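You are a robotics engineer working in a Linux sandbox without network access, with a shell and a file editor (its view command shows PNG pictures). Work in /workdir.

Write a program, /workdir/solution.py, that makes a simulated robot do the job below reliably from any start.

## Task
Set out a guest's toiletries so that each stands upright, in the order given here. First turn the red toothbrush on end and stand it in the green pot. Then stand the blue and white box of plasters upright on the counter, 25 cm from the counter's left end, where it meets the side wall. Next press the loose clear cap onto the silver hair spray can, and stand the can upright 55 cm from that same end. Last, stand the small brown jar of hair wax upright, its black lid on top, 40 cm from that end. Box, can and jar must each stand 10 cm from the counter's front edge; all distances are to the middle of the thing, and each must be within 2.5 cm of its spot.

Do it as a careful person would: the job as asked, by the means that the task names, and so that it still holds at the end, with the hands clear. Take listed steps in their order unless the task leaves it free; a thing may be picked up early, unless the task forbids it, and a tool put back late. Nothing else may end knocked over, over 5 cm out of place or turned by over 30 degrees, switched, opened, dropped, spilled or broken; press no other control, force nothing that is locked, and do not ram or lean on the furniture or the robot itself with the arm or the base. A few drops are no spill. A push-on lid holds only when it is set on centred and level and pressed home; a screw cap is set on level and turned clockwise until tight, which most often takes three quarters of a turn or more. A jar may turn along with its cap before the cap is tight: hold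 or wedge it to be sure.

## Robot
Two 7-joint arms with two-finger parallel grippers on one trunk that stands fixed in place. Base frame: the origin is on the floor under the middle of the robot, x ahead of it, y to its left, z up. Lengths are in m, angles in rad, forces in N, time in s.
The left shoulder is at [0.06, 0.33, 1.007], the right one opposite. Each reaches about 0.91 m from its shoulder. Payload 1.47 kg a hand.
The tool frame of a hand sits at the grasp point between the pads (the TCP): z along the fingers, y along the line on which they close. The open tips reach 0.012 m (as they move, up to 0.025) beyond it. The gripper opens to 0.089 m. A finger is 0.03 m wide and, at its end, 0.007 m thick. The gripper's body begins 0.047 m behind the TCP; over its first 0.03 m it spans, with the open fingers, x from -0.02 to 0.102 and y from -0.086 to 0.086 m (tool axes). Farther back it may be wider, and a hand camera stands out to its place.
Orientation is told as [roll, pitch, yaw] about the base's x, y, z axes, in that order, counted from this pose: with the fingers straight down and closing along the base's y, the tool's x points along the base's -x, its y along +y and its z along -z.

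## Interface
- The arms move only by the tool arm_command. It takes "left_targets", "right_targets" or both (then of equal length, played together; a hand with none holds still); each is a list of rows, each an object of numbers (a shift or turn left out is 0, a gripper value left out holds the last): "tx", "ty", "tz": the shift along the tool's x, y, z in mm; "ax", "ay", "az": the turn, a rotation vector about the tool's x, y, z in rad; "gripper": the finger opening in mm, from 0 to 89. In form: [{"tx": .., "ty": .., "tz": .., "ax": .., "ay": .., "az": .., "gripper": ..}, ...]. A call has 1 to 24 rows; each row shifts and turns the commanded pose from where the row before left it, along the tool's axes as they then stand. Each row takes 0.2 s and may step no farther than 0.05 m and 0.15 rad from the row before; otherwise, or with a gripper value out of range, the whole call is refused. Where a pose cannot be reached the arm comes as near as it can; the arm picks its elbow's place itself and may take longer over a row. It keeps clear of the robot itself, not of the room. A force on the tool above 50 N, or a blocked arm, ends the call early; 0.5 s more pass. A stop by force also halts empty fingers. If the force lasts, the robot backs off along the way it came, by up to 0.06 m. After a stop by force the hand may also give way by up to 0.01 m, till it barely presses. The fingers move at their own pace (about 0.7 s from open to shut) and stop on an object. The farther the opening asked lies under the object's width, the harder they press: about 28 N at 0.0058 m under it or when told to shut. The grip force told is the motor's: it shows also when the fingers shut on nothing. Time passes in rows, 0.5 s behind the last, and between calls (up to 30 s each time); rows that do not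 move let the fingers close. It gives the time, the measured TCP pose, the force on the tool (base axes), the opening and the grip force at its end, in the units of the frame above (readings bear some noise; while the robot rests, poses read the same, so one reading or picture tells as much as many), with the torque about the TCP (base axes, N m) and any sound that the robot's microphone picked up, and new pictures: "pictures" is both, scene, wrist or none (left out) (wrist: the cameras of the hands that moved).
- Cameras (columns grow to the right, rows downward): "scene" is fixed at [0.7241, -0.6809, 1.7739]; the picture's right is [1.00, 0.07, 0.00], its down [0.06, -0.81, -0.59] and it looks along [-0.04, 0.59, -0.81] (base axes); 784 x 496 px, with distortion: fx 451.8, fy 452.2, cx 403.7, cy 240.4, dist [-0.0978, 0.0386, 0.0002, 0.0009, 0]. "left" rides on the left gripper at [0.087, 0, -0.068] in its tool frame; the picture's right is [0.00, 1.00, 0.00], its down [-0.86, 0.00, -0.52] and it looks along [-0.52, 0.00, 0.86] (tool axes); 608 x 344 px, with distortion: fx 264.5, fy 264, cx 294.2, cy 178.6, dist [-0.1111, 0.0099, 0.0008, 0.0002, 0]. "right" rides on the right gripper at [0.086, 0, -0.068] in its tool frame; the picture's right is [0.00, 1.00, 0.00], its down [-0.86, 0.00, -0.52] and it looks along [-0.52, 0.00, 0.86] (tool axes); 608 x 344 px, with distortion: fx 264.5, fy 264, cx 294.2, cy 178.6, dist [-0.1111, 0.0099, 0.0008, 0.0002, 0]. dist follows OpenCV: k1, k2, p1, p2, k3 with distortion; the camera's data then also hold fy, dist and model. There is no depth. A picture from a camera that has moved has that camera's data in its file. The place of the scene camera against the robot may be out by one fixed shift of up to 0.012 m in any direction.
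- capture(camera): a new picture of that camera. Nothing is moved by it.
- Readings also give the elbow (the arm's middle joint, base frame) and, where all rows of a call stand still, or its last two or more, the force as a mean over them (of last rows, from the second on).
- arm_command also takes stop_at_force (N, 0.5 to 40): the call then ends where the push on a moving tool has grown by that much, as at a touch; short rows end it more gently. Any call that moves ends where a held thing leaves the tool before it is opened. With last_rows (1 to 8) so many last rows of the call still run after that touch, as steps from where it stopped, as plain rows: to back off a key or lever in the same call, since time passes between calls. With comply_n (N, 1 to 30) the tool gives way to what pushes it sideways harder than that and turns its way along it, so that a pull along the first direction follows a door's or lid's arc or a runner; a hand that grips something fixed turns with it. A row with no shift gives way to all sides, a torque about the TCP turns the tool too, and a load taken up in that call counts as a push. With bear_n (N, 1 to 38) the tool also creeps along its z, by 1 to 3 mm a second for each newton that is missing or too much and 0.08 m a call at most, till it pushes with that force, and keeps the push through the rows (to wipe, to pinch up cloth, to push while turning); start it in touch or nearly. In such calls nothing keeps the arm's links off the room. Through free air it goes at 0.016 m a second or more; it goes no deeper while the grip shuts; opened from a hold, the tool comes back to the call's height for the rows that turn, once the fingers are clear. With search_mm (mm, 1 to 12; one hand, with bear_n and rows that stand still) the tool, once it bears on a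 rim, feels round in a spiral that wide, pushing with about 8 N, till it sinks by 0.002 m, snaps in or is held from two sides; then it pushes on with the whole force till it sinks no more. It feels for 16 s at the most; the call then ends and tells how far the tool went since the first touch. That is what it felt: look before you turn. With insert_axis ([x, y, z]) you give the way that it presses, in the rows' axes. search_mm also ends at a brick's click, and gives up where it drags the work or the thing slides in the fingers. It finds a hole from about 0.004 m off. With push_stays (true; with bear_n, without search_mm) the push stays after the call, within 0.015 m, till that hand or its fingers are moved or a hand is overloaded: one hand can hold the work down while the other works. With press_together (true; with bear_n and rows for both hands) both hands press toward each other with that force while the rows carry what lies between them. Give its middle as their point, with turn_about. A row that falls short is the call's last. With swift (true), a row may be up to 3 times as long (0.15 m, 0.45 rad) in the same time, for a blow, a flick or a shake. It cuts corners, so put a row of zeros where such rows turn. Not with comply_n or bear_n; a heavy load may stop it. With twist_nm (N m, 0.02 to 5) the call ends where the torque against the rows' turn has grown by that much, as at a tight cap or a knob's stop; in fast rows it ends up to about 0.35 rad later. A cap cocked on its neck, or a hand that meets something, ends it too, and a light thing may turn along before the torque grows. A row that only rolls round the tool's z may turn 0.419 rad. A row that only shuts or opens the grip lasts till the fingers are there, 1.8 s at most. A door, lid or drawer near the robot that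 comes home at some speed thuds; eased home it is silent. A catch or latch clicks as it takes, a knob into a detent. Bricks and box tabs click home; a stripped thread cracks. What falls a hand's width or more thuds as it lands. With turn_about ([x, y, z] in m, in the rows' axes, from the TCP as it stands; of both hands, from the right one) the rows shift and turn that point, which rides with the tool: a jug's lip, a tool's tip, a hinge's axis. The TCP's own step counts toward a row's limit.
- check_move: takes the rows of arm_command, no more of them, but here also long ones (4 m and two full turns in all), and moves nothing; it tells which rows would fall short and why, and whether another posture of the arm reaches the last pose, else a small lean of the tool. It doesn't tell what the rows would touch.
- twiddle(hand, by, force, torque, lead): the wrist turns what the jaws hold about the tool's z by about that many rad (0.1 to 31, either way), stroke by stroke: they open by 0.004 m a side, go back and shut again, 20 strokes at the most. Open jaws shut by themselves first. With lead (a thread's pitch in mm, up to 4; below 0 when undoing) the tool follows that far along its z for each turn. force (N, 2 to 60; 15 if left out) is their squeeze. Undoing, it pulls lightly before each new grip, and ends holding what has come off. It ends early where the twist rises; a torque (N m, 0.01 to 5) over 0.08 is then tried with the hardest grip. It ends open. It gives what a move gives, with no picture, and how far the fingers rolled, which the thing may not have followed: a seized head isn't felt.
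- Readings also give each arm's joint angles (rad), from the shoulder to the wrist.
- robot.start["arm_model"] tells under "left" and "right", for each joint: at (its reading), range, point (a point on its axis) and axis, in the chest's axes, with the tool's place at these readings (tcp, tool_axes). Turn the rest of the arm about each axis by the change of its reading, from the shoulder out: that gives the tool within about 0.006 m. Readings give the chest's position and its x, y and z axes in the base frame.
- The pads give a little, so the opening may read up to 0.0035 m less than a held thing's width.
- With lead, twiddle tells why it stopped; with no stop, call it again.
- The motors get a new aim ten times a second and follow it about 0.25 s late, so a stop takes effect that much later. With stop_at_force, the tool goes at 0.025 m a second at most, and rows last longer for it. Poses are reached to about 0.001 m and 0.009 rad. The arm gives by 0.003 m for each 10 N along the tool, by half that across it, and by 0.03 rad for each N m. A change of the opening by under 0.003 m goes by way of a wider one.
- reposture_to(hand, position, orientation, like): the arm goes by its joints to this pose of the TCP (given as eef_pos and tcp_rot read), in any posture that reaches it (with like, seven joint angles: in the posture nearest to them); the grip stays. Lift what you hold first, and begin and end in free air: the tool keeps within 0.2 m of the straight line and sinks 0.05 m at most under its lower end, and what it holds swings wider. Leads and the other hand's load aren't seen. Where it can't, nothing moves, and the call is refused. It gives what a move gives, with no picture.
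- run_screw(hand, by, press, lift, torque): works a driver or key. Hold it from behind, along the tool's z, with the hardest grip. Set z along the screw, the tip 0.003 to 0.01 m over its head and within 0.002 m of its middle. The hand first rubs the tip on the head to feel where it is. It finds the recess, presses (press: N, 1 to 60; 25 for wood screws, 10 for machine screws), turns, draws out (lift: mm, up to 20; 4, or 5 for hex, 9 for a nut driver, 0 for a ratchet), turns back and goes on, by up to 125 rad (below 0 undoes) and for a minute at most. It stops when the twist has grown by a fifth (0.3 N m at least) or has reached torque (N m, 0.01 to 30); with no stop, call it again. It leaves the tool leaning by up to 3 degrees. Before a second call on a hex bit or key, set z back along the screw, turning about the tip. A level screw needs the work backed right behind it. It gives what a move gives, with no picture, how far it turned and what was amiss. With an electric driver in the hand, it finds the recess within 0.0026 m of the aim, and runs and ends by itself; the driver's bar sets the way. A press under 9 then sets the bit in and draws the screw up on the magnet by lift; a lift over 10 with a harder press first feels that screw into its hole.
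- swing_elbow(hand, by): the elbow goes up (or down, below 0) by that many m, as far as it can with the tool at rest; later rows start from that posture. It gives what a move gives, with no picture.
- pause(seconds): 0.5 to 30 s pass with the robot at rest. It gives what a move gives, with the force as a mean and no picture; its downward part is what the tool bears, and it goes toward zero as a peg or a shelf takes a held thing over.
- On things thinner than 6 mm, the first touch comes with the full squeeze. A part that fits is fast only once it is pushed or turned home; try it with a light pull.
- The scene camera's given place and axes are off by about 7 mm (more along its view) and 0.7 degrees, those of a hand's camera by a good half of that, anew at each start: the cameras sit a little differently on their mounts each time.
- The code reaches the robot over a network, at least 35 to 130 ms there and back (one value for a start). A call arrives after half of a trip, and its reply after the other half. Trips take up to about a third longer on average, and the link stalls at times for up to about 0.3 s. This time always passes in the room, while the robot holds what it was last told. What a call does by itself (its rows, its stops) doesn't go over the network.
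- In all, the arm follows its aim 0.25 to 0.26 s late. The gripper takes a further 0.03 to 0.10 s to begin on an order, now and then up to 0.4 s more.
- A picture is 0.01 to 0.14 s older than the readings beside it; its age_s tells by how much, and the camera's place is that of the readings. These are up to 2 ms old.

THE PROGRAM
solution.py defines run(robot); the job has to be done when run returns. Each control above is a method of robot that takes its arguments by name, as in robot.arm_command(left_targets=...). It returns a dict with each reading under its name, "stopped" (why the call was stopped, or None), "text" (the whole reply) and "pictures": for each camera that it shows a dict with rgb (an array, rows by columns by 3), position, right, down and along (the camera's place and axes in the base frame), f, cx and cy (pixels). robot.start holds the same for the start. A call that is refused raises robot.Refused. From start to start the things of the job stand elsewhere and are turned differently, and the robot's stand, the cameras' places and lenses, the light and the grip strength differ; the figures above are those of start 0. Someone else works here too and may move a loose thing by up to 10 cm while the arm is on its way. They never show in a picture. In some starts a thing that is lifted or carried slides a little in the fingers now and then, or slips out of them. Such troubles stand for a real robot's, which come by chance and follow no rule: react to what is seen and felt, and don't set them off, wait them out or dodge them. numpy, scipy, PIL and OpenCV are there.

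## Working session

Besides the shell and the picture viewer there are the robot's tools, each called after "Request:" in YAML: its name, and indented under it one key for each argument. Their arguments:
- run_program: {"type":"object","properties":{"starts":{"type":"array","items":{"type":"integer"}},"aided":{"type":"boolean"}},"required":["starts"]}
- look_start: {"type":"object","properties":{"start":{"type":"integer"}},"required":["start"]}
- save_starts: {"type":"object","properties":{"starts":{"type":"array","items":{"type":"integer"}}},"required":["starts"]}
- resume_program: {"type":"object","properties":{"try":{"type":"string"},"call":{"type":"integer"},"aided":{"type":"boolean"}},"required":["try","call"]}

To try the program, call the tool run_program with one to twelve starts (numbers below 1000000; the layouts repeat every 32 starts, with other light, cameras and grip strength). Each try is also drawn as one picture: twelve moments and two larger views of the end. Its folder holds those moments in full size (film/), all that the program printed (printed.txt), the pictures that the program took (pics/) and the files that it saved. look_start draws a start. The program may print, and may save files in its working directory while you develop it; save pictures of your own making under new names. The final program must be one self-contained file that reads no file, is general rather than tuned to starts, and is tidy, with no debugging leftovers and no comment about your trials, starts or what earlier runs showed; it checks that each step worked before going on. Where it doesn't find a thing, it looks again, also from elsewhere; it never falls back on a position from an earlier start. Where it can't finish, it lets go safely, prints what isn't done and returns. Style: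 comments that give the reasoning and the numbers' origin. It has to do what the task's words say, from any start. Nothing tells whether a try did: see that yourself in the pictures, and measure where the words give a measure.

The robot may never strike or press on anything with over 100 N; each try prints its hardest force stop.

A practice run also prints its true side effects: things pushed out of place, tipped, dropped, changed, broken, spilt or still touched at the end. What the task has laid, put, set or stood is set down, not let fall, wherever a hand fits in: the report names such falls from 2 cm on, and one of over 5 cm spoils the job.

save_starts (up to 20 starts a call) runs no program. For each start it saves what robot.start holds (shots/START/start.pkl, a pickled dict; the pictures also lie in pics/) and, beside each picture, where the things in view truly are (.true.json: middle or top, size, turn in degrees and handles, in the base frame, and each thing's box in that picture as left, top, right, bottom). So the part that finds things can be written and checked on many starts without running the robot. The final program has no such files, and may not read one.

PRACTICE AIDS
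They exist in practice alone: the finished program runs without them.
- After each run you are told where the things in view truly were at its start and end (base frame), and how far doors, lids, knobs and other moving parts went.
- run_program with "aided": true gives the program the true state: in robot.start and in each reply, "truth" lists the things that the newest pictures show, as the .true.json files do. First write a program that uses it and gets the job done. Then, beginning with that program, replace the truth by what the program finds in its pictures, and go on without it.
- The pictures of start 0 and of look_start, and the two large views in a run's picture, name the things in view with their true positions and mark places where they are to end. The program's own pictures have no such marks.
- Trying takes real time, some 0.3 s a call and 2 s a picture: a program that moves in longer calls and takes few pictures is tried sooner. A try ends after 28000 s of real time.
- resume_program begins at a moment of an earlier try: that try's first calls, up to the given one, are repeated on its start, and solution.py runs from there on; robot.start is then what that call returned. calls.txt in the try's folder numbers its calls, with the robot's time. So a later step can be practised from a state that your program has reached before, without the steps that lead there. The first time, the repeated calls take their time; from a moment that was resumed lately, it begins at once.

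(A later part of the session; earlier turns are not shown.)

```bash
cd /workdir/dev && cat parts/40_view.py parts/41_shapes.py
```

```text
# ---------------------------------------------------------------------------
# Pictures: edges and colours, and each camera's true place on its hand
# ---------------------------------------------------------------------------

CANVAS = (760, 420)     # holds a hand camera's picture once its distortion is taken out
EDGE_FLOOR = 10.0       # an edge counts half where its slope, squared, is so many times the grain's


def blurred(image, sigma):
    return cv2.GaussianBlur(image, (0, 0), sigma)


def edge_field(level, tints):
    """Per pixel, the direction of the edge there as (cos, sin) of twice its normal's angle.
    The length is near 1 on the ridge of any edge well above the grain, faint or strong, so
    the clear cap counts as much as the black lid. Soft shadows are filtered out."""
    # Tints are grainier than the level of brightness and get more blur.
    sharp = np.dstack([blurred(level, 1.0) - blurred(level, 3.5), blurred(tints, 1.6) - blurred(tints, 6.0)])
    gx, gy = cv2.Sobel(sharp, -1, 1, 0), cv2.Sobel(sharp, -1, 0, 1)
    grain = np.median(np.hypot(gx[90:-130:3, 150:-150:3], gy[90:-130:3, 150:-150:3]), axis=(0, 1)) + 1e-4
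    gx, gy = gx / grain, gy / grain
    xx, yy, xy = (blurred(cv2.transform(product_, np.ones((1, 3))), 0.7) for product_ in (gx * gx, gy * gy, gx * gy))
    return np.dstack([xx - yy, 2 * xy]) / (cv2.dilate(xx + yy, np.ones((9, 9))) + EDGE_FLOOR)[..., None]


def sample(image, pixels):
    """Values of an image at pixels (..., 2), interpolated; zero outside."""
    flat = np.clip(pixels, -9, 9999).astype(np.float32).reshape(-1, 2)
    rows = np.zeros((len(flat) // 1024 + 1, 1024, 2), np.float32)     # remap takes only so many columns
    rows.reshape(-1, 2)[:len(flat)] = flat
    values = cv2.remap(image, rows, None, cv2.INTER_LINEAR)
    return values.reshape((-1,) + image.shape[2:])[:len(flat)].reshape(pixels.shape[:-1] + image.shape[2:])


def edge_support(field, begin, end):
    """How well the field's edges run along short pieces of line given in pixels (1 at best)."""
    dx, dy = np.moveaxis(end - begin, -1, 0)
    values = sample(field, (begin + end) / 2)
    return (values[..., 0] * (dy * dy - dx * dx) - values[..., 1] * 2 * dx * dy) / (dx * dx + dy * dy + 1e-9)


def climb(score, start, steps, rounds):
    """Maximise a score of many parameter sets at once, by a pattern search that halves its steps."""
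    pattern = np.array(list(product((0, -1, 1), repeat=len(steps)))) * steps
    best = np.array(start, float)
    for _ in range(rounds):
        for _ in range(6):
            choice = np.argmax(score(best + pattern))
            best = best + pattern[choice]
            if choice == 0:
                break
        pattern = pattern / 2
    return best


class View:
    """A hand camera's picture, undistorted, with the camera's place and the hand's."""

    def __init__(self, picture, tool, gap, mount=None):
        self.tool, self.gap, self.focal = tool, gap, float(picture["f"])
        self.position, self.axes = picture["position"], np.array([picture[k] for k in ("right", "down", "along")]).T
        if mount is not None:
            self.position, self.axes = self.remounted(mount)
        lens = np.array([[picture["f"], 0, picture["cx"]], [0, picture["fy"], picture["cy"]], [0, 0, 1]])
        ideal = np.array([[self.focal, 0, CANVAS[0] / 2], [0, self.focal, CANVAS[1] / 2], [0, 0, 1]])
        u, v = cv2.initUndistortRectifyMap(lens, np.array(picture["dist"]), None, ideal, CANVAS, cv2.CV_32FC1)
        height, width = picture["rgb"].shape[:2]
        inside = (u > 2) & (u < width - 3) & (v > 2) & (v < height - 3)
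        rgb = cv2.remap(picture["rgb"].astype(np.float32), u, v, cv2.INTER_CUBIC, borderMode=cv2.BORDER_REFLECT)
        # The counter is the largest pale surface in view: its colour is taken as grey of level 1.
        pixels = rgb[inside][::7]
        pale = pixels[pixels.sum(1) > np.percentile(pixels.sum(1), 45)]
        self.rgb = np.maximum(rgb, 0) / np.median(pale, axis=0)
        red, green, blue = np.moveaxis(self.rgb, -1, 0)
        self.level = (red + green + blue) / 3
        tints = np.dstack([red - green, (red + green) / 2 - blue])
        self.edges = edge_field(self.level, tints) * inside[..., None]
        level = blurred(self.level, 1.0)[..., None]
        self.colours = np.dstack([level, blurred(tints, 1.0) / (level + 0.05)])
        self.shown = inside.astype(np.float32)
        for side in (-1, 1):
            # Each finger hides a block, and its knuckle a wider one behind it.
            for thickness, front, back in ((0.010, 0.001, 0.045), (0.024, 0.042, 0.060)):
                corners = lattice((-0.016, 0.016), side * (gap / 2 + np.array([0, thickness])),
                                  tip_reach(gap) - np.array([front, back]))
                hull = cv2.convexHull(self.project(tool[0] + corners @ tool[1].T).astype(np.int32))
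                cv2.fillConvexPoly(self.shown, hull, 0)
        self.shown = cv2.erode(self.shown, np.ones((5, 5)))
        self.made = {}

    def hide(self, centres, radii):
        """Leave out what these balls cover."""
        depths = (centres - self.position) @ self.axes[:, 2]
        for pixel, radius, depth in zip(self.project(centres), radii, depths):
            if depth > 0.05:
                cv2.circle(self.shown, tuple(pixel.astype(int).tolist()), int(radius / depth * self.focal), 0, -1)

    def field(self, blur):
        if blur not in self.made:
            self.made[blur] = blurred(self.edges, blur)
        return self.made[blur]

    def colour(self, name):
        """Per pixel: whether it shows the colour, and whether it shows the room at all."""
        if name not in self.made:
            hits = cv2.inRange(self.colours, *COLOURS[name]) / np.float32(255)
            if name == "blue":
                hits = cv2.dilate(hits, np.ones((7, 7)))     # much of the blue is thin print
            self.made[name] = np.dstack([hits * self.shown, self.shown])
        return self.made[name]

    def remounted(self, mounts):
        """The camera's position and axes for mounts (..., 4): its place in the tool frame and
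        a turn about the line of sight to the TCP."""
        position, axes = self.tool
        spin = Rotation.from_rotvec(mounts[..., 3:] * unit(position - self.position)).as_matrix()
        return position + mounts[..., :3] @ axes.T, spin @ self.axes

    def pixels(self, local):
        """Pixels of points (..., 3) in the camera's frame; those behind it land outside the picture."""
        return local[..., :2] / np.maximum(local[..., 2:], 1e-4) * self.focal + np.float32(CANVAS) / 2

    def project(self, points):
        return self.pixels((points - self.position) @ self.axes)


def calibrated(view):
    """The camera's mount, from the outline of the open fingers against a pale ground.
    The given place is off by some 4 mm, which is too much for setting on the cap."""
    inner, pieces = view.gap / 2, []
    # The outline's straight edges in the tool frame, measured in the hand cameras' pictures:
    # the finger's back in two steps, its end, the pad's end and the pad's far edge.
    for begin, end in (((0.016, inner + 0.0070, 0.010), (0.016, inner + 0.0070, -0.005)),
                       ((0.016, inner + 0.0081, -0.010), (0.016, inner + 0.0081, -0.026)),
                       ((0.016, inner + 0.002, 0.0091), (0.016, inner + 0.006, 0.0091)),
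                       ((0.013, inner, 0.0097), (-0.010, inner, 0.0097)),
                       ((-0.0135, inner, 0.008), (-0.0135, inner, -0.015))):
        for side in (-1, 1):
            pieces.append(np.linspace(begin, end, 9) * [1, side, 1])
    points = view.tool[0] + np.concatenate(pieces) @ view.tool[1].T
    # Only edges with a black side count.
    field = view.edges * (cv2.erode(view.level, np.ones((7, 7))) < 0.3)[..., None]

    def score(mounts, field):
        positions, axes = view.remounted(mounts)
        pixels = view.pixels((points - positions[:, None]) @ axes).reshape(len(mounts), len(pieces), -1, 2)
        return edge_support(field, pixels[:, :, :-1], pixels[:, :, 1:]).mean((1, 2))

    given = (view.position - view.tool[0]) @ view.tool[1]
    mounts = lattice(*(x + np.arange(-0.0135, 0.014, 0.0015) for x in given), [0.0])
    mount = mounts[np.argmax(score(mounts, blurred(field, 2.0)))]
    field = blurred(field, 1.0)
    mount = climb(lambda mounts: score(mounts, field), mount, [0.001, 0.001, 0.001, 0.008], 5)
    return mount, score(mount[None], field)[0]
# ---------------------------------------------------------------------------
# Finding things: their outlines and colours are tried at many places in the pictures
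# ---------------------------------------------------------------------------

GRID = 0.009        # spacing of the places tried: about five pixels from a hand's height
SWING = 0.22        # spacing of the turns tried


def outline(name, profile, sides=20, clear=False):
    """The edges of a thing that is round (or, with 4 sides, the box), from its profile of
    (height over its foot, radius). Each row holds an edge piece's two ends, the normals of
    the two faces that meet there, and whether it shows when none, one or both face the camera."""
    angles = (np.arange(sides) + 0.5) * 2 * np.pi / sides
    section = np.c_[np.cos(angles), np.sin(angles)]
    if sides == 4:
        section = np.sign(section) * HALF[name][:2]
    rings = np.array([np.c_[section * radius, np.full(sides, z - HALF[name][2])] for z, radius in profile])
    ahead = np.roll(rings, -1, 1)
    normals = unit(np.cross(ahead[1:] - rings[:-1], rings[1:] - ahead[:-1]))
    middles = (rings[1:] + rings[:-1] + ahead[1:] + ahead[:-1]) / 4
    rows = []
    for i, k in product(range(len(profile) - 1), range(sides)):
        joins = [(rings[i + 1, k], (i, k - 1))] + ([(ahead[i, k], (i - 1, k))] if i else [])
        for end, other in joins:
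            bend = normals[i, k] @ normals[other]
            bulges = normals[i, k] @ (middles[other] - middles[i, k]) < -1e-9
            sharp = bend < 0.8
            shows = (sharp and clear, bulges, sharp)
            ends = np.linspace(rings[i, k], end, int(np.linalg.norm(end - rings[i, k]) / 0.013) + 2)
            if any(shows):
                rows += [(a, b, normals[i, k], normals[other], shows) for a, b in zip(ends[:-1], ends[1:])]
    return np.array(rows, np.float32)


# The profiles were measured in the hand cameras' pictures. The can's dome ends in a collar and the button.
OUTLINES = {
    "pot": outline("pot", [(0, 0), (0, 0.036), (0.0995, 0.039), (0.0995, 0.035), (0.09, 0.035)]),
    "box": outline("box", [(0, 0), (0, 0.97), (0.1045, 0.97), (0.1045, 0)], sides=4),
    "jar": outline("jar", [(0, 0), (0.001, 0.026), (0.056, 0.026), (0.056, 0.0278), (0.0715, 0.0278), (0.0715, 0)]),
    "cap": outline("cap", [(0, 0), (0, 0.0256), (0.0593, 0.025), (0.0593, 0)], clear=True),
    "can": outline("can", [(0, 0), (0, 0.023), (0.165, 0.023), (0.175, 0.020), (0.184, 0.0135), (0.189, 0.0135),
                           (0.189, 0.0076), (0.2035, 0.0076), (0.2035, 0)]),
    "capped": outline("capped", [(0, 0), (0, 0.023), (0.151, 0.023), (0.151, 0.0256), (0.2103, 0.025), (0.2103, 0)]),
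    # Of the brush only the head's half, as that tells which way round it lies.
    "brush": outline("brush", [(0.075, 0.0067), (0.115, 0.0036), (0.148, 0.003), (0.16, 0.006), (0.188, 0.006)], sides=12),
}

# Colours as ranges of level, redness and yellowness, with the counter as (1, 0, 0).
COLOURS = {
    "red": ((0.2, 0.40, 0.1), (1.2, 2.0, 1.0)),
    "green": ((0.05, -0.25, -0.07), (1.2, -0.045, 0.08)),
    "blue": ((0.2, -0.8, -1.5), (1.4, 0.0, -0.13)),
    "black": ((0.05, -0.02, -0.03), (0.6, 0.12, 0.10)),
    "silver": ((0.35, -0.045, -0.05), (1.15, 0.025, 0.05)),
    "white": ((0.7, -0.05, -0.07), (3.0, 0.03, 0.09)),
    "clear": ((0.4, -0.025, 0.025), (1.7, 0.035, 0.11)),
}


def patch(name, colour, share, heights, radius):
    """Points within a thing, spread over some heights, of which a share should show in a colour."""
    along = np.interp(np.linspace(0, len(heights) - 1, 12), range(len(heights)), heights) - HALF[name][2]
    around = np.arange(12) * 2.4       # the golden angle spreads them evenly
    points = np.c_[np.cos(around), np.sin(around), along] * [radius, min(radius, 0.6 * HALF[name][1]), 1]
    return colour, share, points.astype(np.float32)


# The box has a blue field at the foot of its front and blue print on its top.
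PATCHES = {
    "pot": [patch("pot", "green", 0.8, (0.01, 0.09), 0.028)],
    "box": [patch("box", "blue", 0.2, (0.005, 0.03, 0.104, 0.104), 0.022), patch("box", "white", 0.2, (0.02, 0.1), 0.03)],
    "jar": [patch("jar", "black", 0.8, (0.062, 0.07), 0.02)],
    "cap": [patch("cap", "clear", 0.75, (0.01, 0.055), 0.018)],
    "can": [patch("can", "silver", 0.7, (0.02, 0.16), 0.014), patch("can", "white", 0.5, (0.196, 0.203), 0.004)],
    "capped": [patch("capped", "silver", 0.6, (0.01, 0.11), 0.014), patch("capped", "clear", 0.25, (0.17, 0.21), 0.02)],
    "brush": [patch("brush", "red", 0.95, (0.03, 0.091), 0.001), patch("brush", "white", 0.5, (0.1, 0.14), 0.001)],
}


def in_camera(view, centres, axes):
    return ((centres - view.position) @ view.axes).astype(np.float32), (view.axes.T @ axes).astype(np.float32)


def visible_edges(view, edges, centres, axes):
    """For a thing at many places: the place of each edge piece that shows, and its ends in pixels."""
    centres, axes = in_camera(view, centres, axes)
    eye = -(centres[:, None] @ axes)[:, 0]
    facing = sum((eye @ edges[:, k].T > (edges[:, 0] * edges[:, k]).sum(1)).astype(np.int8) for k in (2, 3))
    place, piece = np.nonzero(edges[np.arange(len(edges)), 4, facing])
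    ends = view.pixels(edges[piece, :2] @ transposed(axes[place]) + centres[place, None])
    return place, ends[:, 0], ends[:, 1]


def edge_score(views, name, centres, axes, blur):
    """The share of the outline that the pictures bear out, and the share of it in view."""
    support, seen, whole = np.zeros((3, len(centres)))
    for view in views:
        place, begin, end = visible_edges(view, OUTLINES[name], centres, axes)
        # Pieces seen end on have no direction and count less.
        weight = np.minimum(np.hypot(*(end - begin).T) / 5, 1)
        shown = weight * sample(view.shown, (begin + end) / 2)
        support += np.bincount(place, shown * edge_support(view.field(blur), begin, end), len(centres))
        seen += np.bincount(place, shown, len(centres))
        whole += np.bincount(place, weight, len(centres)) / len(views)
    # A scrap of outline proves little, so what is out of view counts half against it.
    return support / (np.maximum(seen, (seen + whole) / 2) + 1e-6), seen / (whole + 1e-6)


def colour_score(views, name, centres, axes):
    """1 where all of a thing's patches show their colours, down to 0; one out of view gives a half."""
    score = np.ones(len(centres))
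    local = [in_camera(view, centres, axes) for view in views]
    for colour, share, points in PATCHES[name]:
        hits, seen = sum(sample(view.colour(colour), view.pixels(points @ transposed(turned) + shifted[:, None])).sum(1)
                         for view, (shifted, turned) in zip(views, local)).T
        score *= np.minimum((hits / share + 0.5) / (seen + 1), 1)
    return score


def search(views, name, placed, trials, steps):
    """The best fit of a thing and its score. placed turns parameters into centres and axes;
    the trials are parameters on a lattice with the given steps."""
    def edges(trials, blur):
        return edge_score(views, name, *placed(trials), blur)[0]

    def colours(trials):
        return np.concatenate([colour_score(views, name, *placed(trials[k:k + 20000]))
                               for k in range(0, len(trials), 20000)])

    def fine(trials):
        return edges(trials, 0.6) * colours(trials)

    # Colour is cheap and thins the field; blurred edges thin it further.
    colour = colours(trials)
    kept = np.argsort(-colour)[:int(np.clip((colour > 0.6 * colour.max()).sum(), 50, 6000))]
    trials = trials[kept[np.argsort(-edges(trials[kept], 3.0) * colour[kept])[:60]]]
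    trials = (trials[:, None] + lattice(*np.outer(steps, [-1 / 3, 0, 1 / 3]))).reshape(-1, len(steps))
    rough = edges(trials, 1.5) * colours(trials)
    fits = []
    for _ in range(3):
        start = trials[np.argmax(rough)]
        rough[np.all(np.abs(trials - start) <= steps, axis=1)] = -1
        fit = climb(fine, start, np.divide(steps, 8), 3)[None]
        fits.append((fine(fit)[0], fit))
    score, fit = max(fits, key=lambda entry: entry[0])
    centres, axes = placed(fit)
    return Thing(name, centres[0], axes[0]), score


def fit_on_counter(views, thing, places, swing=np.pi):
    """Fit a thing, resting as it does, at one of the places and turned by up to swing either way."""
    def placed(trials):
        centres = np.c_[trials[:, :2], np.full(len(trials), thing.centre[2])]
        return centres, turn(2, trials[:, 2:].sum(1)) @ thing.axes

    if abs(thing.up[2]) > 0.9:
        if thing.name != "box":
            return search(views, thing.name, placed, places, [GRID, GRID])
        swing = min(swing, np.pi / 2)     # half a turn leaves its outline as it was
    yaws = np.arange(-round(swing / SWING), round(swing / SWING) + 1) * SWING
    trials = np.c_[np.repeat(places, len(yaws), 0), np.tile(yaws, len(places))]
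    return search(views, thing.name, placed, trials, [GRID, GRID, SWING])


def fit_in_hand(views, held, tool):
    """Fit a held thing, which can only slide along the pads and turn about the closing line.
    Returns it in the tool frame, with its score and the score it gets if it has not slid."""
    def placed(trials):
        spin = turn(1, trials[:, 2])
        centres = apply(spin, held.centre) + trials[:, [0, 0, 1]] * [1, 0, 1]
        return tool[0] + centres @ tool[1].T, tool[1] @ spin @ held.axes

    slides = np.arange(-4, 5) * 0.006
    thing, score = search(views, held.name, placed, lattice(slides, slides, np.arange(-6, 7) * 0.1), [0.006, 0.006, 0.1])
    unmoved = placed(lattice(*np.outer([0.0006, 0.0006, 0.01], [-1, 0, 1])))
    before = edge_score(views, held.name, *unmoved, 0.6)[0] * colour_score(views, held.name, *unmoved)
    return thing.seen_from(*tool), score, before.max()


def fit_in_pot(views, pot):
    """Fit the brush in the pot, by where its foot stands and where it passes the rim."""
    def placed(trials):
        up = unit(np.c_[trials[:, 2:] - trials[:, :2], np.full(len(trials), 2 * HALF["pot"][2] - POT_FLOOR)])
        across = unit(np.cross(up, [1.0, 0, 0]))
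        feet = np.c_[pot.centre[:2] + trials[:, :2], np.full(len(trials), COUNTER_Z + POT_FLOOR)]
        return feet + HALF["brush"][2] * up, np.stack([across, np.cross(up, across), up], -1)

    trials = lattice(*[np.arange(-2, 3) * 0.013] * 2, *[np.arange(-5, 6) * 0.0065] * 2)
    inside = np.maximum(np.hypot(*trials[:, :2].T), np.hypot(*trials[:, 2:].T)) < 0.034
    return search(views, "brush", placed, trials[inside], [0.013, 0.013, 0.0065, 0.0065])


def exposure(view, thing, others):
    """The share of a thing that is in the picture and not behind others."""
    points = thing.balls()[:, :3]
    rays = points.T[..., None] + (view.position - points).T[..., None] * np.linspace(0.04, 1, 25)
    free = np.ones(len(points), bool)
    for other in others:
        free &= other.distance(rays).min(-1) > 0
    return np.mean(free * sample(view.shown, view.project(points)))


def find_counter(views):
    """The front edge and the foot of the side wall are the lines at the counter's height that
    all the pictures agree on, the one across the robot's front and the other square to it."""
    def support(starts, directions, lengths, blur):
        points = starts[:, None] + directions[:, None] * lengths[:, None]
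        points = np.dstack([points, np.full(points.shape[:2], COUNTER_Z)])
        total, seen = 0, 0
        for view in views:
            pixels = view.project(points)
            shown = sample(view.shown, (pixels[:, 1:] + pixels[:, :-1]) / 2)
            total += (shown * edge_support(view.field(blur), pixels[:, :-1], pixels[:, 1:])).sum(1)
            seen += shown.sum(1)
        return total / (seen + len(lengths))

    def front(trials, blur=1.0):
        return support(trials[:, :1] * [1, 0], turn(2, trials[:, 1])[:, :2, 1], np.linspace(-0.3, 0.4, 60), blur)

    trials = lattice(np.arange(0.2, 0.6, 0.003), np.arange(-0.15, 0.151, 0.01))
    ahead, yaw = climb(front, trials[np.argmax(front(trials, 2.0))], [0.001, 0.004], 3)
    inward, leftward = turn(2, yaw)[:2, :2].T
    corners = [ahead, 0] + np.arange(0.25, 0.8, 0.001)[:, None] * leftward
    # The foremost 0.27 m of the top are bare of the sink, the cloth and other straight things.
    wall = support(corners, inward[None], np.linspace(0.01, 0.27, 30), 1.5)
    # The joints of the wall's tiles run the same way, but the front edge does not end at them.
    before, beyond = (support(corners, leftward[None], np.linspace(0, reach, 20), 1.5) for reach in (-0.15, 0.15))
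    wall *= np.clip((before - beyond) / 0.12, 0, 1)
    return Counter(corners[np.argmax(wall)], yaw), min(front(np.array([[ahead, yaw]]))[0], wall.max())
```

```bash
cd /workdir/dev && cat parts/50_world.py parts/60_job.py
```

```text
# ---------------------------------------------------------------------------
# What is where: kept up to date from the hands' cameras
# ---------------------------------------------------------------------------

# Scores of a fit. A thing in plain view gets 0.25 to 0.5; a false fit seldom gets over 0.2.
SURE, LIKELY, GONE = 0.27, 0.19, 0.10
MOVED_BY = 0.12     # someone may move a thing by 10 cm


class Trouble(Exception):
    """Something did not go as planned; the step is begun anew from what is seen now."""


class Stuck(Exception):
    """The job cannot be finished."""


class World:
    def __init__(self, robot):
        self.robot = robot
        readings = dict(robot.start)
        self.hands = [Hand(robot, side, readings) for side in ("left", "right")]
        self.counter = None
        self.things = {}        # all that rests on the counter, and the brush in the pot
        self.range = {}         # from how far each was measured
        self.missing = set()    # not where they were last seen
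        self.fell = {}          # where things left the fingers, as long as they may lie any way up
        self.potted = False     # the brush is in the pot

    def other(self, hand):
        return self.hands[1 - self.hands.index(hand)]

    def scene(self, hand, without=(), near=()):
        things = [thing for name, thing in self.things.items() if name not in without]
        return Scene(self.counter, things, self.other(hand), near)

    def view(self, hand, picture=None):
        picture = picture or self.robot.capture(camera=hand.side)["pictures"][hand.side]
        if hand.mount is None and hand.gap > OPEN - 0.002:
            mount, score = calibrated(View(picture, hand.measured(), hand.gap))
            hand.mount = mount if score > 0.3 else None     # the whole outline gets about 0.5
        view = View(picture, hand.measured(), hand.gap, hand.mount)
        view.hide(*self.other(hand).balls())
        return view

    def travel(self, hand, goals, cost):
        """Take an empty hand to one of the goals. False if it has no way to any."""
        ways = plan_travel(self.scene(hand), hand, goals, cost, hand.gap)
        return bool(ways) and hand.move(ways[0][2][1:]) is None

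    def overhead(self, hand, y, from_edge=0.14):
        """Bring a hand's camera straight over the counter, about there, 0.45 m up."""
        shifts = lattice([0, -0.05, -0.1], [0, -0.06, 0.06], [0, 0.05], [0, -0.4, 0.4], [0], [0])
        goals = shifts + [self.counter.corner[0] + from_edge - 0.04, y, COUNTER_Z + 0.345, 0, 0.5, 0]
        return self.travel(hand, goals, np.abs(shifts) @ [20, 20, 20, 2, 0, 0])

    def stand_by(self, hand):
        """Take a hand out of the other's way, to where it watches the other's half of the counter."""
        left = hand.side == "left"
        target = self.counter.place(0.13, 0.8 if left else 0.42)
        places = lattice([0.36, 0.3, 0.24], [0.28, 0.22] if left else [-0.42, -0.48], [1.2, 1.26])
        if np.linalg.norm(places - hand.pose[:3], axis=1).min() < 0.01:
            return
        # The camera looks back past the fingers by 0.54 rad and rides 0.087 m out, 0.05 m up.
        away = places[:, :2] - target
        tilts = 0.54 - np.arctan2(np.hypot(*away.T) + 0.087, places[:, Z] + 0.05 - COUNTER_Z)
        goals = np.c_[places, np.arctan2(away[:, 1], away[:, 0]), tilts, 0 * tilts]
        self.travel(hand, goals, 5 * np.linalg.norm(places - places[0], axis=1))

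    def free_places(self, name, places):
        """Those of the places that are on the counter and not within another thing."""
        from_edge, from_wall = self.counter.measure(places.T)
        free = (from_edge > 0) & (from_wall > 0.01)
        for other in self.things.values():
            if other.name not in (name, "brush") and other.name not in self.missing:
                free &= other.distance(np.c_[places, np.full(len(places), COUNTER_Z + 0.02)].T) > 0.003
        return places[free]

    def note(self, thing, distance):
        """Take over a measured place, unless a closer look has told the same more exactly."""
        name, old = thing.name, self.things.get(thing.name)
        self.missing.discard(name)
        moved = old is None or np.linalg.norm(thing.centre - old.centre) > 0.004 + 0.015 * distance
        if moved or distance < 1.1 * self.range.get(name, np.inf):
            self.things[name], self.range[name] = thing, distance
            if name == "pot" and self.potted:
                self.things["brush"] = self.things["brush"].moved(thing.centre - old.centre, np.eye(3))

    def track(self, view, expected=None):
        """Check each thing that the view should show; the expected one it has to show."""
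        loads = [hand.held.moved(*hand.measured()) for hand in self.hands if hand.held]
        for name, thing in list(self.things.items()):
            distance = np.linalg.norm(thing.centre - view.position)
            others = [other for other in [*self.things.values(), *loads] if other is not thing and other.name != "cap"]
            in_view = distance < 0.75 and exposure(view, thing, others) > 0.75
            if name == "brush" and self.potted or not (in_view or name == expected):
                continue
            fit, score = fit_on_counter([view], thing, thing.centre[None, :2], 0)
            if score < SURE or name == expected:
                reach = np.arange(-round(MOVED_BY / GRID), round(MOVED_BY / GRID) + 1) * GRID
                places = self.free_places(name, thing.centre[:2] + lattice(reach, reach))
                rival, better = fit_on_counter([view], thing, places)
                if better > max(LIKELY + 0.03, score + 0.07):
                    fit, score = rival, better
            if score > LIKELY:
                self.note(fit, distance)
            elif name == expected or score < GONE and distance < 0.5:
                self.missing.add(name)

    def look(self, hand, expected=None):
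        """Look with both cameras, the working hand's last. Returns the views."""
        views = [self.view(self.other(hand)), self.view(hand)]
        self.track(views[0])
        self.track(views[1], expected)
        return views

    def search_counter(self, views, name):
        """The best fit of a thing anywhere on the counter's front part, in the ways it may rest."""
        lying = resting(name, turn(1, np.pi / 2))
        ways = [(lying if name == "brush" else resting(name, np.eye(3)), 1.0)]
        places = self.counter.place(*lattice(np.arange(0, 0.42, GRID), np.arange(0.01, 1.2, GRID)).T)
        if name in self.fell and name != "brush":
            # The outlines of these are much alike, so the likelier ones get the benefit of a doubt.
            ways += [(lying, 0.9)]
            ways += [(resting(name, turn(0, np.pi / 2)), 0.9)] if name == "box" else []
            ways += [(resting(name, turn(1, np.pi)), 0.75)] if name == "jar" else []
        fits = [(*fit_on_counter(views, thing, self.free_places(name, places)), weight) for thing, weight in ways]
        return max(fits, key=lambda fit: fit[1] * fit[2])[:2]

    def find(self, views, names):
        """Search the views for these things. Returns whether none is missing any more."""
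        for name in names:
            thing, score = self.search_counter(views, name)
            self.missing.add(name)
            if score > LIKELY:
                self.range.pop(name, None)
                self.note(thing, min(np.linalg.norm(thing.centre - view.position) for view in views))
        return not self.missing

    def find_missing(self):
        """Look from one place after another, nearest first, until nothing is missing."""
        known = [self.things[name].centre[1] for name in self.missing if name in self.things]
        middle = np.mean(known) if known else 0.0
        views = []
        for aside, from_edge in ((0.1, 0.14), (-0.1, 0.14), (0, 0.26), (0, 0.04), (0.3, 0.2), (-0.3, 0.2)):
            y = min(middle + aside, self.counter.corner[1] - 0.2)
            hand = self.hands[0 if y > -0.12 else 1]
            if abs(self.other(hand).pose[Y] - y) < 0.35:
                self.stand_by(self.other(hand))
            if self.overhead(hand, y, from_edge):
                views.append(self.view(hand))
                if len(views) > 1 and self.find(views[-2:], sorted(self.missing)):
                    return
        raise Stuck("cannot find the " + " and the ".join(sorted(self.missing)))

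    def survey(self):
        """Find the counter and the things, from where the hands start and from three more places."""
        views = [self.view(hand, self.robot.start["pictures"][hand.side]) for hand in self.hands]
        self.counter, _ = find_counter(views)
        left, right = self.hands
        for hand, y in ((right, -0.34), (left, 0.04), (left, 0.26)):
            if self.overhead(hand, y):
                views.append(self.view(hand))
        self.counter, score = find_counter(views)
        if score < GONE:
            raise Stuck("cannot find the counter's front edge and the side wall")
        self.find(views, ["pot", "jar", "box", "can", "cap", "brush"])
# ---------------------------------------------------------------------------
# The job
# ---------------------------------------------------------------------------

ATTEMPTS = 10       # for each step
ON_SPOT = 0.018     # of the task's 0.025, the rest is left for the cameras' error
TOUCH = 2.5         # well over the force reading's noise of 0.5
PRESS = 16          # the cap snaps on at 10 to 13; from about 17 on, the pads slide on it


@dataclass
class Goal:
    """Where a held thing is to go. poses(held) gives the hand's end poses and their costs."""
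    poses: object
    rise: float = LIFT      # the way ends this far above, and the rest is felt for
    into: tuple = ()        # the thing that it goes into or onto


class Job:
    def __init__(self, robot):
        self.world = World(robot)
        self.things = self.world.things

    # --- Goals -------------------------------------------------------------

    def spot(self, name):
        return self.world.counter.place(FROM_EDGE, FROM_WALL[name])

    def onto_spot(self, name):
        """The task's spot or, if something stands close by, a place as near to it as may be."""
        shifts = np.vstack([[0, 0], 0.013 * turn(2, np.arange(8) * np.pi / 4)[:, :2, 0]])

        def poses(held):
            ends = holding_poses(held, self.spot(name) + shifts)
            cost = np.repeat(300 * np.hypot(*shifts.T), len(HEADINGS))
            # The box looks best with its face to the front.
            return ends, cost + (name == "box") * 0.5 * np.abs(np.cos(ends[:, HEADING] - self.world.counter.yaw))
        return Goal(poses)

    def aside(self, name, lay=False):
        """Somewhere close by with room all round, off the task's spots."""
        places = self.world.counter.place(*lattice(np.arange(0.08, 0.24, 0.03), np.arange(0.12, 0.95, 0.03)).T)
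        taken = [thing.centre[:2] for other, thing in self.things.items() if other != name]
        taken += [self.spot(other) for other in FROM_WALL]
        room = np.linalg.norm(places[:, None] - taken, axis=2).min(1)
        holder = self.holder(name)
        now = holder.pose[:2] if holder else self.things[name].centre[:2]
        cost = 5 * np.linalg.norm(places - now, axis=1) + 60 * np.clip(0.11 - room, 0, None)
        best = np.argsort(cost)[:8]

        def poses(held):
            leans = (-np.pi / 2, np.pi / 2) if lay or name == "brush" else (0,)
            ends = np.vstack([holding_poses(held, places[best], lean=lean) for lean in leans])
            return ends, np.tile(np.repeat(cost[best], len(HEADINGS)), len(leans)) + np.abs(ends[:, TILT])
        return Goal(poses)

    def into_pot(self):
        """Let go upright, the brush would fall against the rim and its foot skid across the pot.
        So it is set in leaning by 0.17 rad, which brings it within 6 mm of the rim."""
        def poses(held):
            ends = []
            for lean in (-0.17, 0.17):
                leaning = holding_poses(held, self.things["pot"].centre[:2], COUNTER_Z + POT_FLOOR, lean)
                # Its foot stands 5 mm off the pot's middle, and its own middle 16 mm farther out.
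                leaning[:, :2] += 0.021 * unit((tool_axes(leaning) @ held.up)[:, :2])
                ends.append(leaning)
            ends = np.vstack(ends)
            return ends, np.abs(ends[:, TILT])
        return Goal(poses, 2 * HALF["pot"][2] + 0.015, ("pot",))

    def onto_can(self):
        def poses(held):
            ends = holding_poses(held, self.things["can"].centre[:2], COUNTER_Z + CAP_SEAT)
            return ends, np.zeros(len(ends))
        return Goal(poses, 2 * HALF["can"][2] - CAP_SEAT + 0.015, ("can",))

    # --- Taking hold -------------------------------------------------------

    def holder(self, name):
        return next((hand for hand in self.world.hands if hand.held and hand.held.name == name), None)

    def plan_pick(self, hand, name, goal):
        """The best grasp from which the thing can go on to its goal, and the route to above it."""
        thing, world = self.things[name], self.world
        grasps = grasps_of(thing)
        gap = grasps[0].opening
        poses = np.array([grasp.pose for grasp in grasps])
        top = thing.centre[2] + thing.depth()
        rise = np.maximum(0.05, top + HOVER + lowest_tip(poses[:, TILT], gap) - poses[:, Z])
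        descent = subdivide(np.stack([raised(poses, rise), poses], 1), 0.02, 1)
        cost = tightness(world.scene(hand, near=(name,)).hand_clearance(descent, gap), begins_tight=False)
        cost += [grasp.cost for grasp in grasps]
        best, tried = (np.inf, None, None), set()
        for total, i, route, joints in plan_travel(world.scene(hand), hand, raised(poses, rise), cost, gap, poses[:, None]):
            kind = tuple(np.round(poses[i, HEADING:] * [1, 20, 20]))     # like grasps fare alike
            if kind in tried:
                continue
            tried.add(kind)
            grasp = replace(grasps[i], pose=raised(route[-1], -rise[i]))
            carry = plan_carry(world.scene(hand, without=(name,)), hand, joints, grasp.pose, grasp.held,
                               grasp.width, *goal.poses(grasp.held), goal.rise, goal.into)
            if carry and total + carry[0] < best[0]:
                best = total + carry[0], grasp, route
            if len(tried) >= (4 if best[1] else 24):
                break
        return best[1:]

    def expect(self, thing, within):
        """Raise unless a thing was seen where it was, and that close."""
        if thing.name in self.world.missing:
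            raise Trouble(f"the {thing.name} is not where it was")
        now = self.things[thing.name]
        if np.linalg.norm(now.centre - thing.centre) > within or np.trace(now.axes.T @ thing.axes) < 2.9:
            raise Trouble(f"the {thing.name} has moved")
        return now

    def pick(self, name, goal):
        world, thing = self.world, self.things[name]
        # The hand on whose side the thing and its goal lie gets the first try.
        end = goal.poses(grasps_of(thing)[0].held)[0][:, Y].mean()
        for hand in world.hands[::1 if thing.centre[1] + end > -0.1 else -1]:
            world.stand_by(world.other(hand))
            grasp, route = self.plan_pick(hand, name, goal)
            if grasp:
                break
        else:
            raise Stuck(f"neither hand can take the {name} and bring it to its place")

        hand.grip(grasp.opening)
        known = dict(self.things)
        if route[-2, Z] > route[-1, Z] + 0.04:
            self.go(hand, route[1:-1])
            world.look(hand)
            for other in known.values():
                self.expect(other, 0.02)
            route = route[-2:]
        self.go(hand, route[1:])
        world.look(hand, name)
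        for other in known.values():
            self.expect(other, 0.02)

        # The grasp follows what the close look tells.
        now = self.things[name]
        swing = now.axes @ thing.axes.T
        pose = grasp.pose.copy()
        pose[:3] = now.centre + swing @ (pose[:3] - thing.centre)
        pose[HEADING] += np.arctan2(swing[1, 0], swing[0, 0])
        hover = raised(pose, hand.pose[Z] - pose[Z])
        self.go(hand, [hover])
        try:
            self.close_on(hand, now, pose, grasp)
        except Trouble:
            hand.grip(grasp.opening)
            hand.move([hover], 0.02)
            raise
        return hand

    def close_on(self, hand, thing, pose, grasp):
        if hand.feel(raised(pose, 0.003), 4, 0.01):
            self.world.missing.add(thing.name)
            raise Trouble(f"the hand met something on its way down to the {thing.name}")
        self.world.track(self.world.view(hand))
        self.expect(thing, 0.008)
        if thing.name == "brush":
            # Its neck is so low that the tips have to feel for the counter and stay just off it.
            hand.feel(raised(pose, -0.008), 2, 0.002)
            hand.move([raised(hand.pose, 0.0007)])
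        else:
            hand.move([pose])
        hand.grip(0)
        # The pads give by up to 3.5 mm.
        if not max(grasp.width - 0.007, 0.003) < hand.gap < grasp.width + 0.008:
            self.world.missing.add(thing.name)
            raise Trouble(f"the fingers missed the {thing.name}")
        held = grasp.held.moved(pose[:3], tool_axes(pose)).seen_from(*hand.measured())
        held.centre[1] = grasp.held.centre[1]       # the fingers centre it
        hand.held, hand.width = held, hand.gap
        del self.things[thing.name]

    # --- Carrying and setting down -----------------------------------------

    def go(self, hand, route, *steps):
        stopped = hand.move(route, *steps)
        self.check_hold(hand)
        if stopped:
            raise Trouble(f"the {hand.side} arm was stopped: {stopped}")

    def check_hold(self, hand):
        """Raise if the held thing is gone: the robot tells so, or the fingers have closed up."""
        if hand.held and (hand.lost_hold or hand.gap < 0.6 * hand.width):
            name = hand.held.name
            self.let_go(hand)
            self.world.missing.add(name)
            raise Trouble(f"the {name} slipped out of the fingers")

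    def carry(self, hand, goal):
        """Bring the held thing over its goal, allowing for slides in the fingers and for things
        that were moved meanwhile. Returns the end pose, which then lies straight below."""
        world = self.world
        for _ in range(5):
            plan = plan_carry(world.scene(hand), hand, hand.joints, hand.pose, hand.held, hand.width,
                              *goal.poses(hand.held), goal.rise, goal.into)
            if plan is None:
                raise Trouble(f"no way to carry the {hand.held.name}")
            _, route, end = plan
            chosen = np.argmin(np.abs(wrap(goal.poses(hand.held)[0] - end)).sum(1))
            known = dict(self.things)
            self.go(hand, route[1:2], 0.015)
            self.go(hand, route[2:], 0.025, 0.1)
            views = world.look(hand, *goal.into)
            if world.missing.intersection(goal.into):
                raise Trouble(f"the {goal.into[0]} is not where it was")
            held, score, before = fit_in_hand(views[1:], hand.held, hand.measured())
            if score > max(GONE, 1.25 * before + 0.02):
                hand.held = held
            change = wrap(goal.poses(hand.held)[0][chosen] - end)
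            shifted = max((np.linalg.norm(self.things[name].centre - known[name].centre) for name in known), default=0)
            if np.linalg.norm(change[:3]) < 0.008 and abs(change[TILT]) < 0.06 and shifted < 0.015:
                self.go(hand, [raised(end + change, goal.rise)], 0.003, 0.03)
                return end + change
        raise Trouble(f"the {hand.held.name} does not come to rest over its place")

    def let_go(self, hand):
        """Open the fingers and draw back. The thing is taken to be where it was held."""
        thing = hand.held.moved(*hand.measured())
        hand.grip(hand.width + 0.025)
        hand.held = None
        self.things[thing.name] = thing
        self.world.range.pop(thing.name, None)
        self.world.fell[thing.name] = thing.centre
        return thing

    def set_down(self, hand, end, goal):
        """Lower the held thing until it rests, let go, and withdraw."""
        touched = hand.feel(raised(end, -0.02), TOUCH)
        self.check_hold(hand)
        if not touched or hand.pose[Z] > end[Z] + 0.03:
            hand.move([raised(end, goal.rise)], 0.015)
            raise Trouble(f"the {hand.held.name} did not come down on its place")
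        thing = self.let_go(hand)
        # From a thing that stands far above the fingers, they draw back before they rise.
        tall = thing.centre[2] + thing.depth() > hand.pose[Z] + 0.04
        away = -0.07 * tool_axes(hand.pose)[:, 2] if tall else 0.06 * UP
        self.go(hand, [hand.pose + np.r_[away, 0, 0, 0]], 0.02)
        return thing

    def put(self, name, goal):
        """Move a thing to a goal on the counter, and see that it rests there."""
        hand = self.holder(name) or self.pick(name, goal)
        thing = self.set_down(hand, self.carry(hand, goal), goal)
        self.things[name] = settled(thing)
        self.world.look(hand, name)
        if name not in self.world.missing:
            del self.world.fell[name]

    # --- The steps ---------------------------------------------------------

    def pot_brush(self):
        goal = self.into_pot()
        hand = self.holder("brush") or self.pick("brush", goal)
        self.set_down(hand, self.carry(hand, goal), goal)
        self.world.missing.add("brush")

    def stand(self, name, spot):
        for other in [name for name in ("can", "capped", "cap", "jar", "box") if name in self.things]:
            there = standing(name, self.spot(spot)).distance(self.things[other].balls()[:, :3].T)
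            if other != name and not self.holder(name) and (there - self.things[other].balls()[:, 3]).min() < -0.004:
                self.put(other, self.aside(other))
        if name in self.things and self.things[name].up[2] < -0.7:
            self.put(name, self.aside(name, lay=True))      # no hand turns it over in one go
        else:
            self.put(name, self.onto_spot(spot))

    def cap_can(self):
        for name in ("can", "cap"):
            if name in self.things and not self.things[name].upright:
                return self.put(name, self.aside(name))
        goal = self.onto_can()
        hand = self.holder("cap") or self.pick("cap", goal)
        end = self.carry(hand, goal)
        unladen = hand.mean_force()[2]
        hand.sounds = ""
        hand.feel(raised(end, -0.012), 3)
        self.check_hold(hand)
        hand.feel(raised(hand.pose, -0.014), PRESS, 0.001)
        self.check_hold(hand)
        # The snap tells that the cap is home, and the can's weight of 1.8 N that it holds.
        capped = standing("capped", hand.held.moved(*hand.measured()).centre).seen_from(*hand.measured())
        self.go(hand, [raised(hand.pose, LIFT)], 0.005)
        if unladen - hand.mean_force()[2] < 0.9:
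            self.go(hand, [raised(end, goal.rise)], 0.01)
            raise Trouble("the cap does not hold on the can")
        hand.held = capped
        del self.things["can"]

    def stands(self, name, spot):
        thing = self.things.get(name)
        return (thing is not None and thing.upright and name not in self.world.missing
                and np.linalg.norm(thing.centre[:2] - self.spot(spot)) < ON_SPOT)

    def steps_left(self):
        capped = "capped" in self.things or self.holder("capped")
        steps = [("stand the toothbrush in the pot", self.world.potted, self.pot_brush),
                 ("stand the box on its spot", self.stands("box", "box"), lambda: self.stand("box", "box")),
                 ("press the cap onto the can", capped, self.cap_can),
                 ("stand the can on its spot", self.stands("capped", "can"), lambda: self.stand("capped", "can")),
                 ("stand the jar on its spot", self.stands("jar", "jar"), lambda: self.stand("jar", "jar"))]
        return [(what, action) for what, done, action in steps if not done]

    def empty_hands(self):
        """Put down whatever is held: close by if there is a way, else straight below."""
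        for hand in self.world.hands:
            try:
                if hand.held:
                    self.put(hand.held.name, self.aside(hand.held.name))
            except Trouble:
                if hand.held:
                    hand.feel(raised(hand.pose, COUNTER_Z - hand.pose[Z]), TOUCH)
                    self.world.missing.add(self.let_go(hand).name)
                    hand.move([raised(hand.pose, 0.06)], 0.02)

    def last_look(self):
        """With both hands clear above the counter, check everything once more."""
        for hand, y in zip(self.world.hands[::-1], (-0.34, self.spot("jar")[1])):
            self.world.overhead(hand, y)
            self.world.track(self.world.view(hand))

    def run(self):
        world, attempts = self.world, Counter_()
        world.survey()
        while True:
            if world.missing:
                self.empty_hands()
                world.find_missing()
            if not self.steps_left():
                self.last_look()
                if not self.steps_left() and not world.missing:
                    return
                continue
            what, action = self.steps_left()[0]
            attempts[what] += 1
            if attempts[what] > ATTEMPTS:
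                raise Stuck(f"too many attempts to {what}")
            try:
                action()
            except Trouble as trouble:
                print(f"Again: {trouble}.")
```

```bash
cd /workdir/dev && sed -n 1,90p old_job_aided.py && cat data.py && cat vis.py && ls ../runs | tail -20
```

```text
import time, pickle, os
NAMES={'brush':'toothbrush','pot':'toothbrush pot','box':'box of plasters','can':'hair spray can','cap':'hair spray cap','jar':'hair wax tin'}
class Spy:
    def __init__(s,robot):
        s._r=robot; s.start=robot.start; s.Refused=robot.Refused; s.T={}; s.log=[]; s.state=dict(robot.start); s.note=''; s.n=0; s._take(robot.start)
    def _take(s,rep):
        s.state.update({k:v for k,v in rep.items() if k not in('pictures','truth','arm_model')})
        for t in rep.get('truth') or []:
            if 'centre' not in t and t['name']=='toothbrush pot': t=dict(t,centre=[t['top'][0],t['top'][1],0.866])
            o=s.T.get(t['name'])
            if o and 'centre' in t and t['name'] in NAMES.values() and np.linalg.norm(np.subtract(o['centre'],t['centre']))>0.004:
                d=[np.linalg.norm(np.subtract(s.state[h+'_eef_pos'],t['centre'])) for h in('left','right')]
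                hf=[s.state[h+'_finger_force']>5 for h in('left','right')]
                if not any(a<0.13 and b for a,b in zip(d,hf)): print(f"  !! call {s.n} t={s.state['t']} {t['name']} moved {o['centre']} -> {t['centre']} tilt {t.get('tilt')} yaw {o.get('yaw')}->{t.get('yaw')} hands {np.round(d,2)}")
            s.T[t['name']]=t
        for c,p in (rep.get('pictures') or {}).items():
            p=dict(p); p['png']=cv2.imencode('.png',p.pop('rgb'))[1]
            s.log.append(dict(cam=c,pic=p,state=dict(s.state),truth=dict(s.T),fresh=[t['name'] for t in rep.get('truth') or []],note=s.note))
        if rep.get('stopped') and 'as much as was asked' not in rep['stopped']: print(f'  !! call {s.n} stop:',rep['stopped'])
        for l in rep['text'].splitlines():
            if l.startswith('heard'): print(f'  call {s.n}',l)
    def __getattr__(s,n):
        f=getattr(s._r,n)
        def g(**k):
            rep=f(**k); s.n+=1; s._take(rep); return rep
        return g
    def thing(s,name):
        t=s.T[NAMES[name]]; c=np.array(t['centre']); yaw=np.radians(t['yaw'])
        if name=='brush': return Thing(name,np.r_[c[:2],COUNTER_Z+0.005],turn(2,yaw)@turn(1,np.pi/2))
        return standing(name,c,yaw)
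    def show(s,name,hand=None):
        t=s.T[NAMES[name]]; rel=''
        if hand: p,R=hand.measured(); rel=np.round(R.T@(np.array(t['centre'])-p)*1000),hand.gap,float(hand.read('finger_force'))
        print('   ',s.note,name,t['centre'],'tilt',t.get('tilt'),'yaw',t.get('yaw'),t.get('foot_top_z'),rel)

class Job:
    def __init__(self,robot):
        self.robot=robot; self.readings=dict(robot.start)
        self.hands={s:Hand(robot,s,self.readings) for s in('left','right')}
        c=robot.T['short counter']['top']; self.counter=Counter(np.array([c[0]-0.385,c[1]+0.31]),0.0)
        self.things={}
    def refresh(self):
        for n in NAMES:
            if NAMES[n] in self.robot.T and n not in self.done: self.things[n]=self.robot.thing(n)
    def snap(self,hand,note):
        self.robot.note=note; self.robot.capture(camera=hand.side)
    def scene(self,hand,without=(),near=()):
        other=self.hands['left' if hand.side=='right' else 'right']
        return Scene(self.counter,[t for n,t in self.things.items() if n not in without],other,near)
    def goto(self,hand,goals):
        goals=np.atleast_2d(np.array(goals,float))
        w=plan_travel(self.scene(hand),hand,goals,np.zeros(len(goals)),hand.gap)
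        if not w: print('no way',hand.side,goals); return
        hand.move(w[0][2][1:])
    def park(self,hand):
        self.goto(hand,[0.30,0.30 if hand.side=='left' else -0.48,1.2,0,0,0])
    def pick(self,hand,name,ends):
        for attempt in range(3):
            self.refresh(); thing=self.things[name]; t0=time.time()
            scene=self.scene(hand,near=(name,)); grasps=grasps_of(thing)
            gap=min(grasps[0].width+0.03,OPEN)
            poses=np.array([g.pose for g in grasps]); cost=np.array([g.cost for g in grasps])
            rise=np.maximum(0.05,thing.centre[2]+thing.depth()+HOVER+lowest_tip(poses[:,TILT],gap)-poses[:,Z])
            hovers=raised(poses,rise)
            cost=cost+tightness(scene.hand_clearance(subdivide(np.stack([hovers,poses],1),0.02,1),gap),False)
            ways=plan_travel(self.scene(hand),hand,hovers,cost,gap,poses[:,None])
            best=None; seen=set()
            for total,i,route,end in ways:
                key=(round(grasps[i].pose[TILT],2),round(grasps[i].pose[ROLL],2),round(grasps[i].pose[HEADING]/1.0))
                if key in seen: continue
                seen.add(key); g=grasps[i]; pose=raised(route[-1],-rise[i])
                c=plan_carry(self.scene(hand,without=(name,)),hand,end,pose,g.held,g.width,*ends(g.held))
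                if c and (best is None or total+c[0]<best[0]): best=(total+c[0],g,route,pose,c)
                if best and len(seen)>=4 or len(seen)>20: break
            if best is None: print('NO PLAN',name,len(ways),np.isfinite(cost).sum()); raise RuntimeError
            tot,g,route,pose,c=best
            print(name,'grasp',np.round(pose,2),'end',np.round(c[2],2),'cost',round(tot,1),round(c[0],1),'clear',round(float(scene.hand_clearance(pose,gap)),3),'plan s',round(time.time()-t0,1))
            if getattr(self,'dry',False): hand.grip(gap); hand.move(route[1:]); hand.move([pose]); break
            hand.grip(gap); hand.move(route[1:]); self.snap(hand,'hover '+name); self.refresh()
            if np.linalg.norm(self.things[name].centre-thing.centre)>0.003: continue
            if name=='brush':
                hand.grip(0.03); hand.move([raised(pose,0.008)],0.015)
                t=hand.feel(raised(pose,-0.008),2,0.002); print('  counter at',t,np.round((hand.pose-pose)[:3]*1000,1),hand.read('force'))
                hand.move([raised(hand.pose,0.0007)]); print('   force',hand.read('force'))
            elif hand.feel(pose,4,0.01): print('  touched on the way down',hand.pose-pose)
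            self.snap(hand,'around '+name); self.refresh()
            if np.linalg.norm(self.things[name].centre-thing.centre)>0.003: hand.move([route[-1]]); continue
            break
        hand.grip(0); self.robot.show(name,hand); hand.held=g.held; self.things.pop(name); self.done.add(name)
        return g
import pickle,glob,cv2,numpy as np,json
NAMES={'brush':'toothbrush','pot':'toothbrush pot','box':'box of plasters','can':'hair spray can','cap':'hair spray cap','jar':'hair wax tin'}
def load(run):
    L=pickle.load(open(run+'/log.pkl','rb'))
    for e in L: e['pic']['rgb']=cv2.imdecode(e['pic']['png'],1); e['run']=run.split('/')[-1]
    return L
def runs(pat='00[67]*'): return sorted(r[:-8] for r in glob.glob(f'/workdir/runs/{pat}/log.pkl'))
def bgr(e): return e['pic']['rgb'][...,::-1].copy()
import sys; sys.path.insert(0,'/workdir/dev')
from data import *
import glob
def build(upto='4'):
    src=''.join(open(f).read()+'\n\n' for f in sorted(glob.glob('/workdir/dev/parts/[1-4]*.py')))
    g={'__name__':'vis_'}; import types; m=types.ModuleType('vis_'); sys.modules['vis_']=m; exec(compile(src,'all','exec'),m.__dict__); open('/tmp/all.py','w').write(src); return m
S=build()
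from scipy.spatial.transform import Rotation
def tool(st,side): return np.array(st[side+'_eef_pos']),Rotation.from_euler('xyz',st[side+'_tcp_rot']).as_matrix()@np.diag([-1.,1,-1])
def start(i): return pickle.load(open(f'/workdir/shots/{i}/start.pkl','rb'))
def start_truth(i):
    T={}
    for c in ['scene','left','right']:
        for t in json.load(open(f'/workdir/shots/{i}/pics/000_{c}.true.json'))['things']:
            if t['name']=='toothbrush pot' and 'centre' not in t: t=dict(t,centre=[t['top'][0],t['top'][1],.866],yaw=0)
            T.setdefault(t['name'],t)
    j=T['hair wax tin']['centre']; T.setdefault('hair spray cap',dict(name='hair spray cap',centre=[j[0],j[1]+.1,.846],yaw=0))
    return T
def show(v): return np.ascontiguousarray(np.clip(v.rgb[...,::-1]*170,0,255).astype(np.uint8))
def thing_of(name,T):
    t=T[NAMES['can' if name=='capped' else name]]; c=np.array(t['centre']); yaw=np.radians(t.get('yaw',0))
    if name=='brush': return S.Thing(name,np.r_[c[:2],S.COUNTER_Z+0.005],S.turn(2,yaw)@S.turn(1,np.pi/2))
    return S.standing(name,c,yaw)
def views(run):
    L=load(run); mounts={}
    for e in L:
        if e['cam']=='scene': continue
        a=(e['pic'],tool(e['state'],e['cam']),e['state'][e['cam']+'_finger_gap'])
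        if e['cam'] not in mounts: mounts[e['cam']]=S.calibrated(S.View(*a))[0]
        e['args']=a+(mounts[e['cam']],)
    return [e for e in L if 'args' in e]
def draw(v,th,im,z=1,col=(0,0,255),off=(0,0)):
    _,a,b=S.visible_edges(v,S.OUTLINES[th.name],th.centre[None],th.axes[None])
    for p in (a+b)/2:
        if np.abs(p).max()<3000: cv2.circle(im,tuple(np.round((p-off+.5)*z-.5).astype(int)),1,col,-1)
def crop(v,th,size=380,gain=170):
    _,a,b=S.visible_edges(v,S.OUTLINES[th.name],th.centre[None],th.axes[None]); lo,hi=a.min(0),a.max(0); w=int((hi-lo).max()+24); o=np.round((lo+hi)/2-w/2)
    z=size/w; im=cv2.warpAffine(np.clip(v.rgb[...,::-1]*gain,0,255).astype(np.uint8),np.array([[z,0,(.5-o[0])*z-.5],[0,z,(.5-o[1])*z-.5]]),(size,size),flags=cv2.INTER_CUBIC); draw(v,th,im,z,off=o); return im
def dataset(): return pickle.load(open('/workdir/dev/set.pkl','rb'))
def view(e):
    p=dict(e['args'][0]); p['rgb']=cv2.imdecode(p['png'],1); return S.View(p,*e['args'][1:])
def truth_counter(T): c=T['short counter']['top']; return S.Counter(np.array([c[0]-0.385,c[1]+0.31]),0.0)
003_start0
004_start0
005_start4
006_start0
006_start24
006_start5
007_start33
007_start34
007_start35
007_start38
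007_start39
007_start40
```

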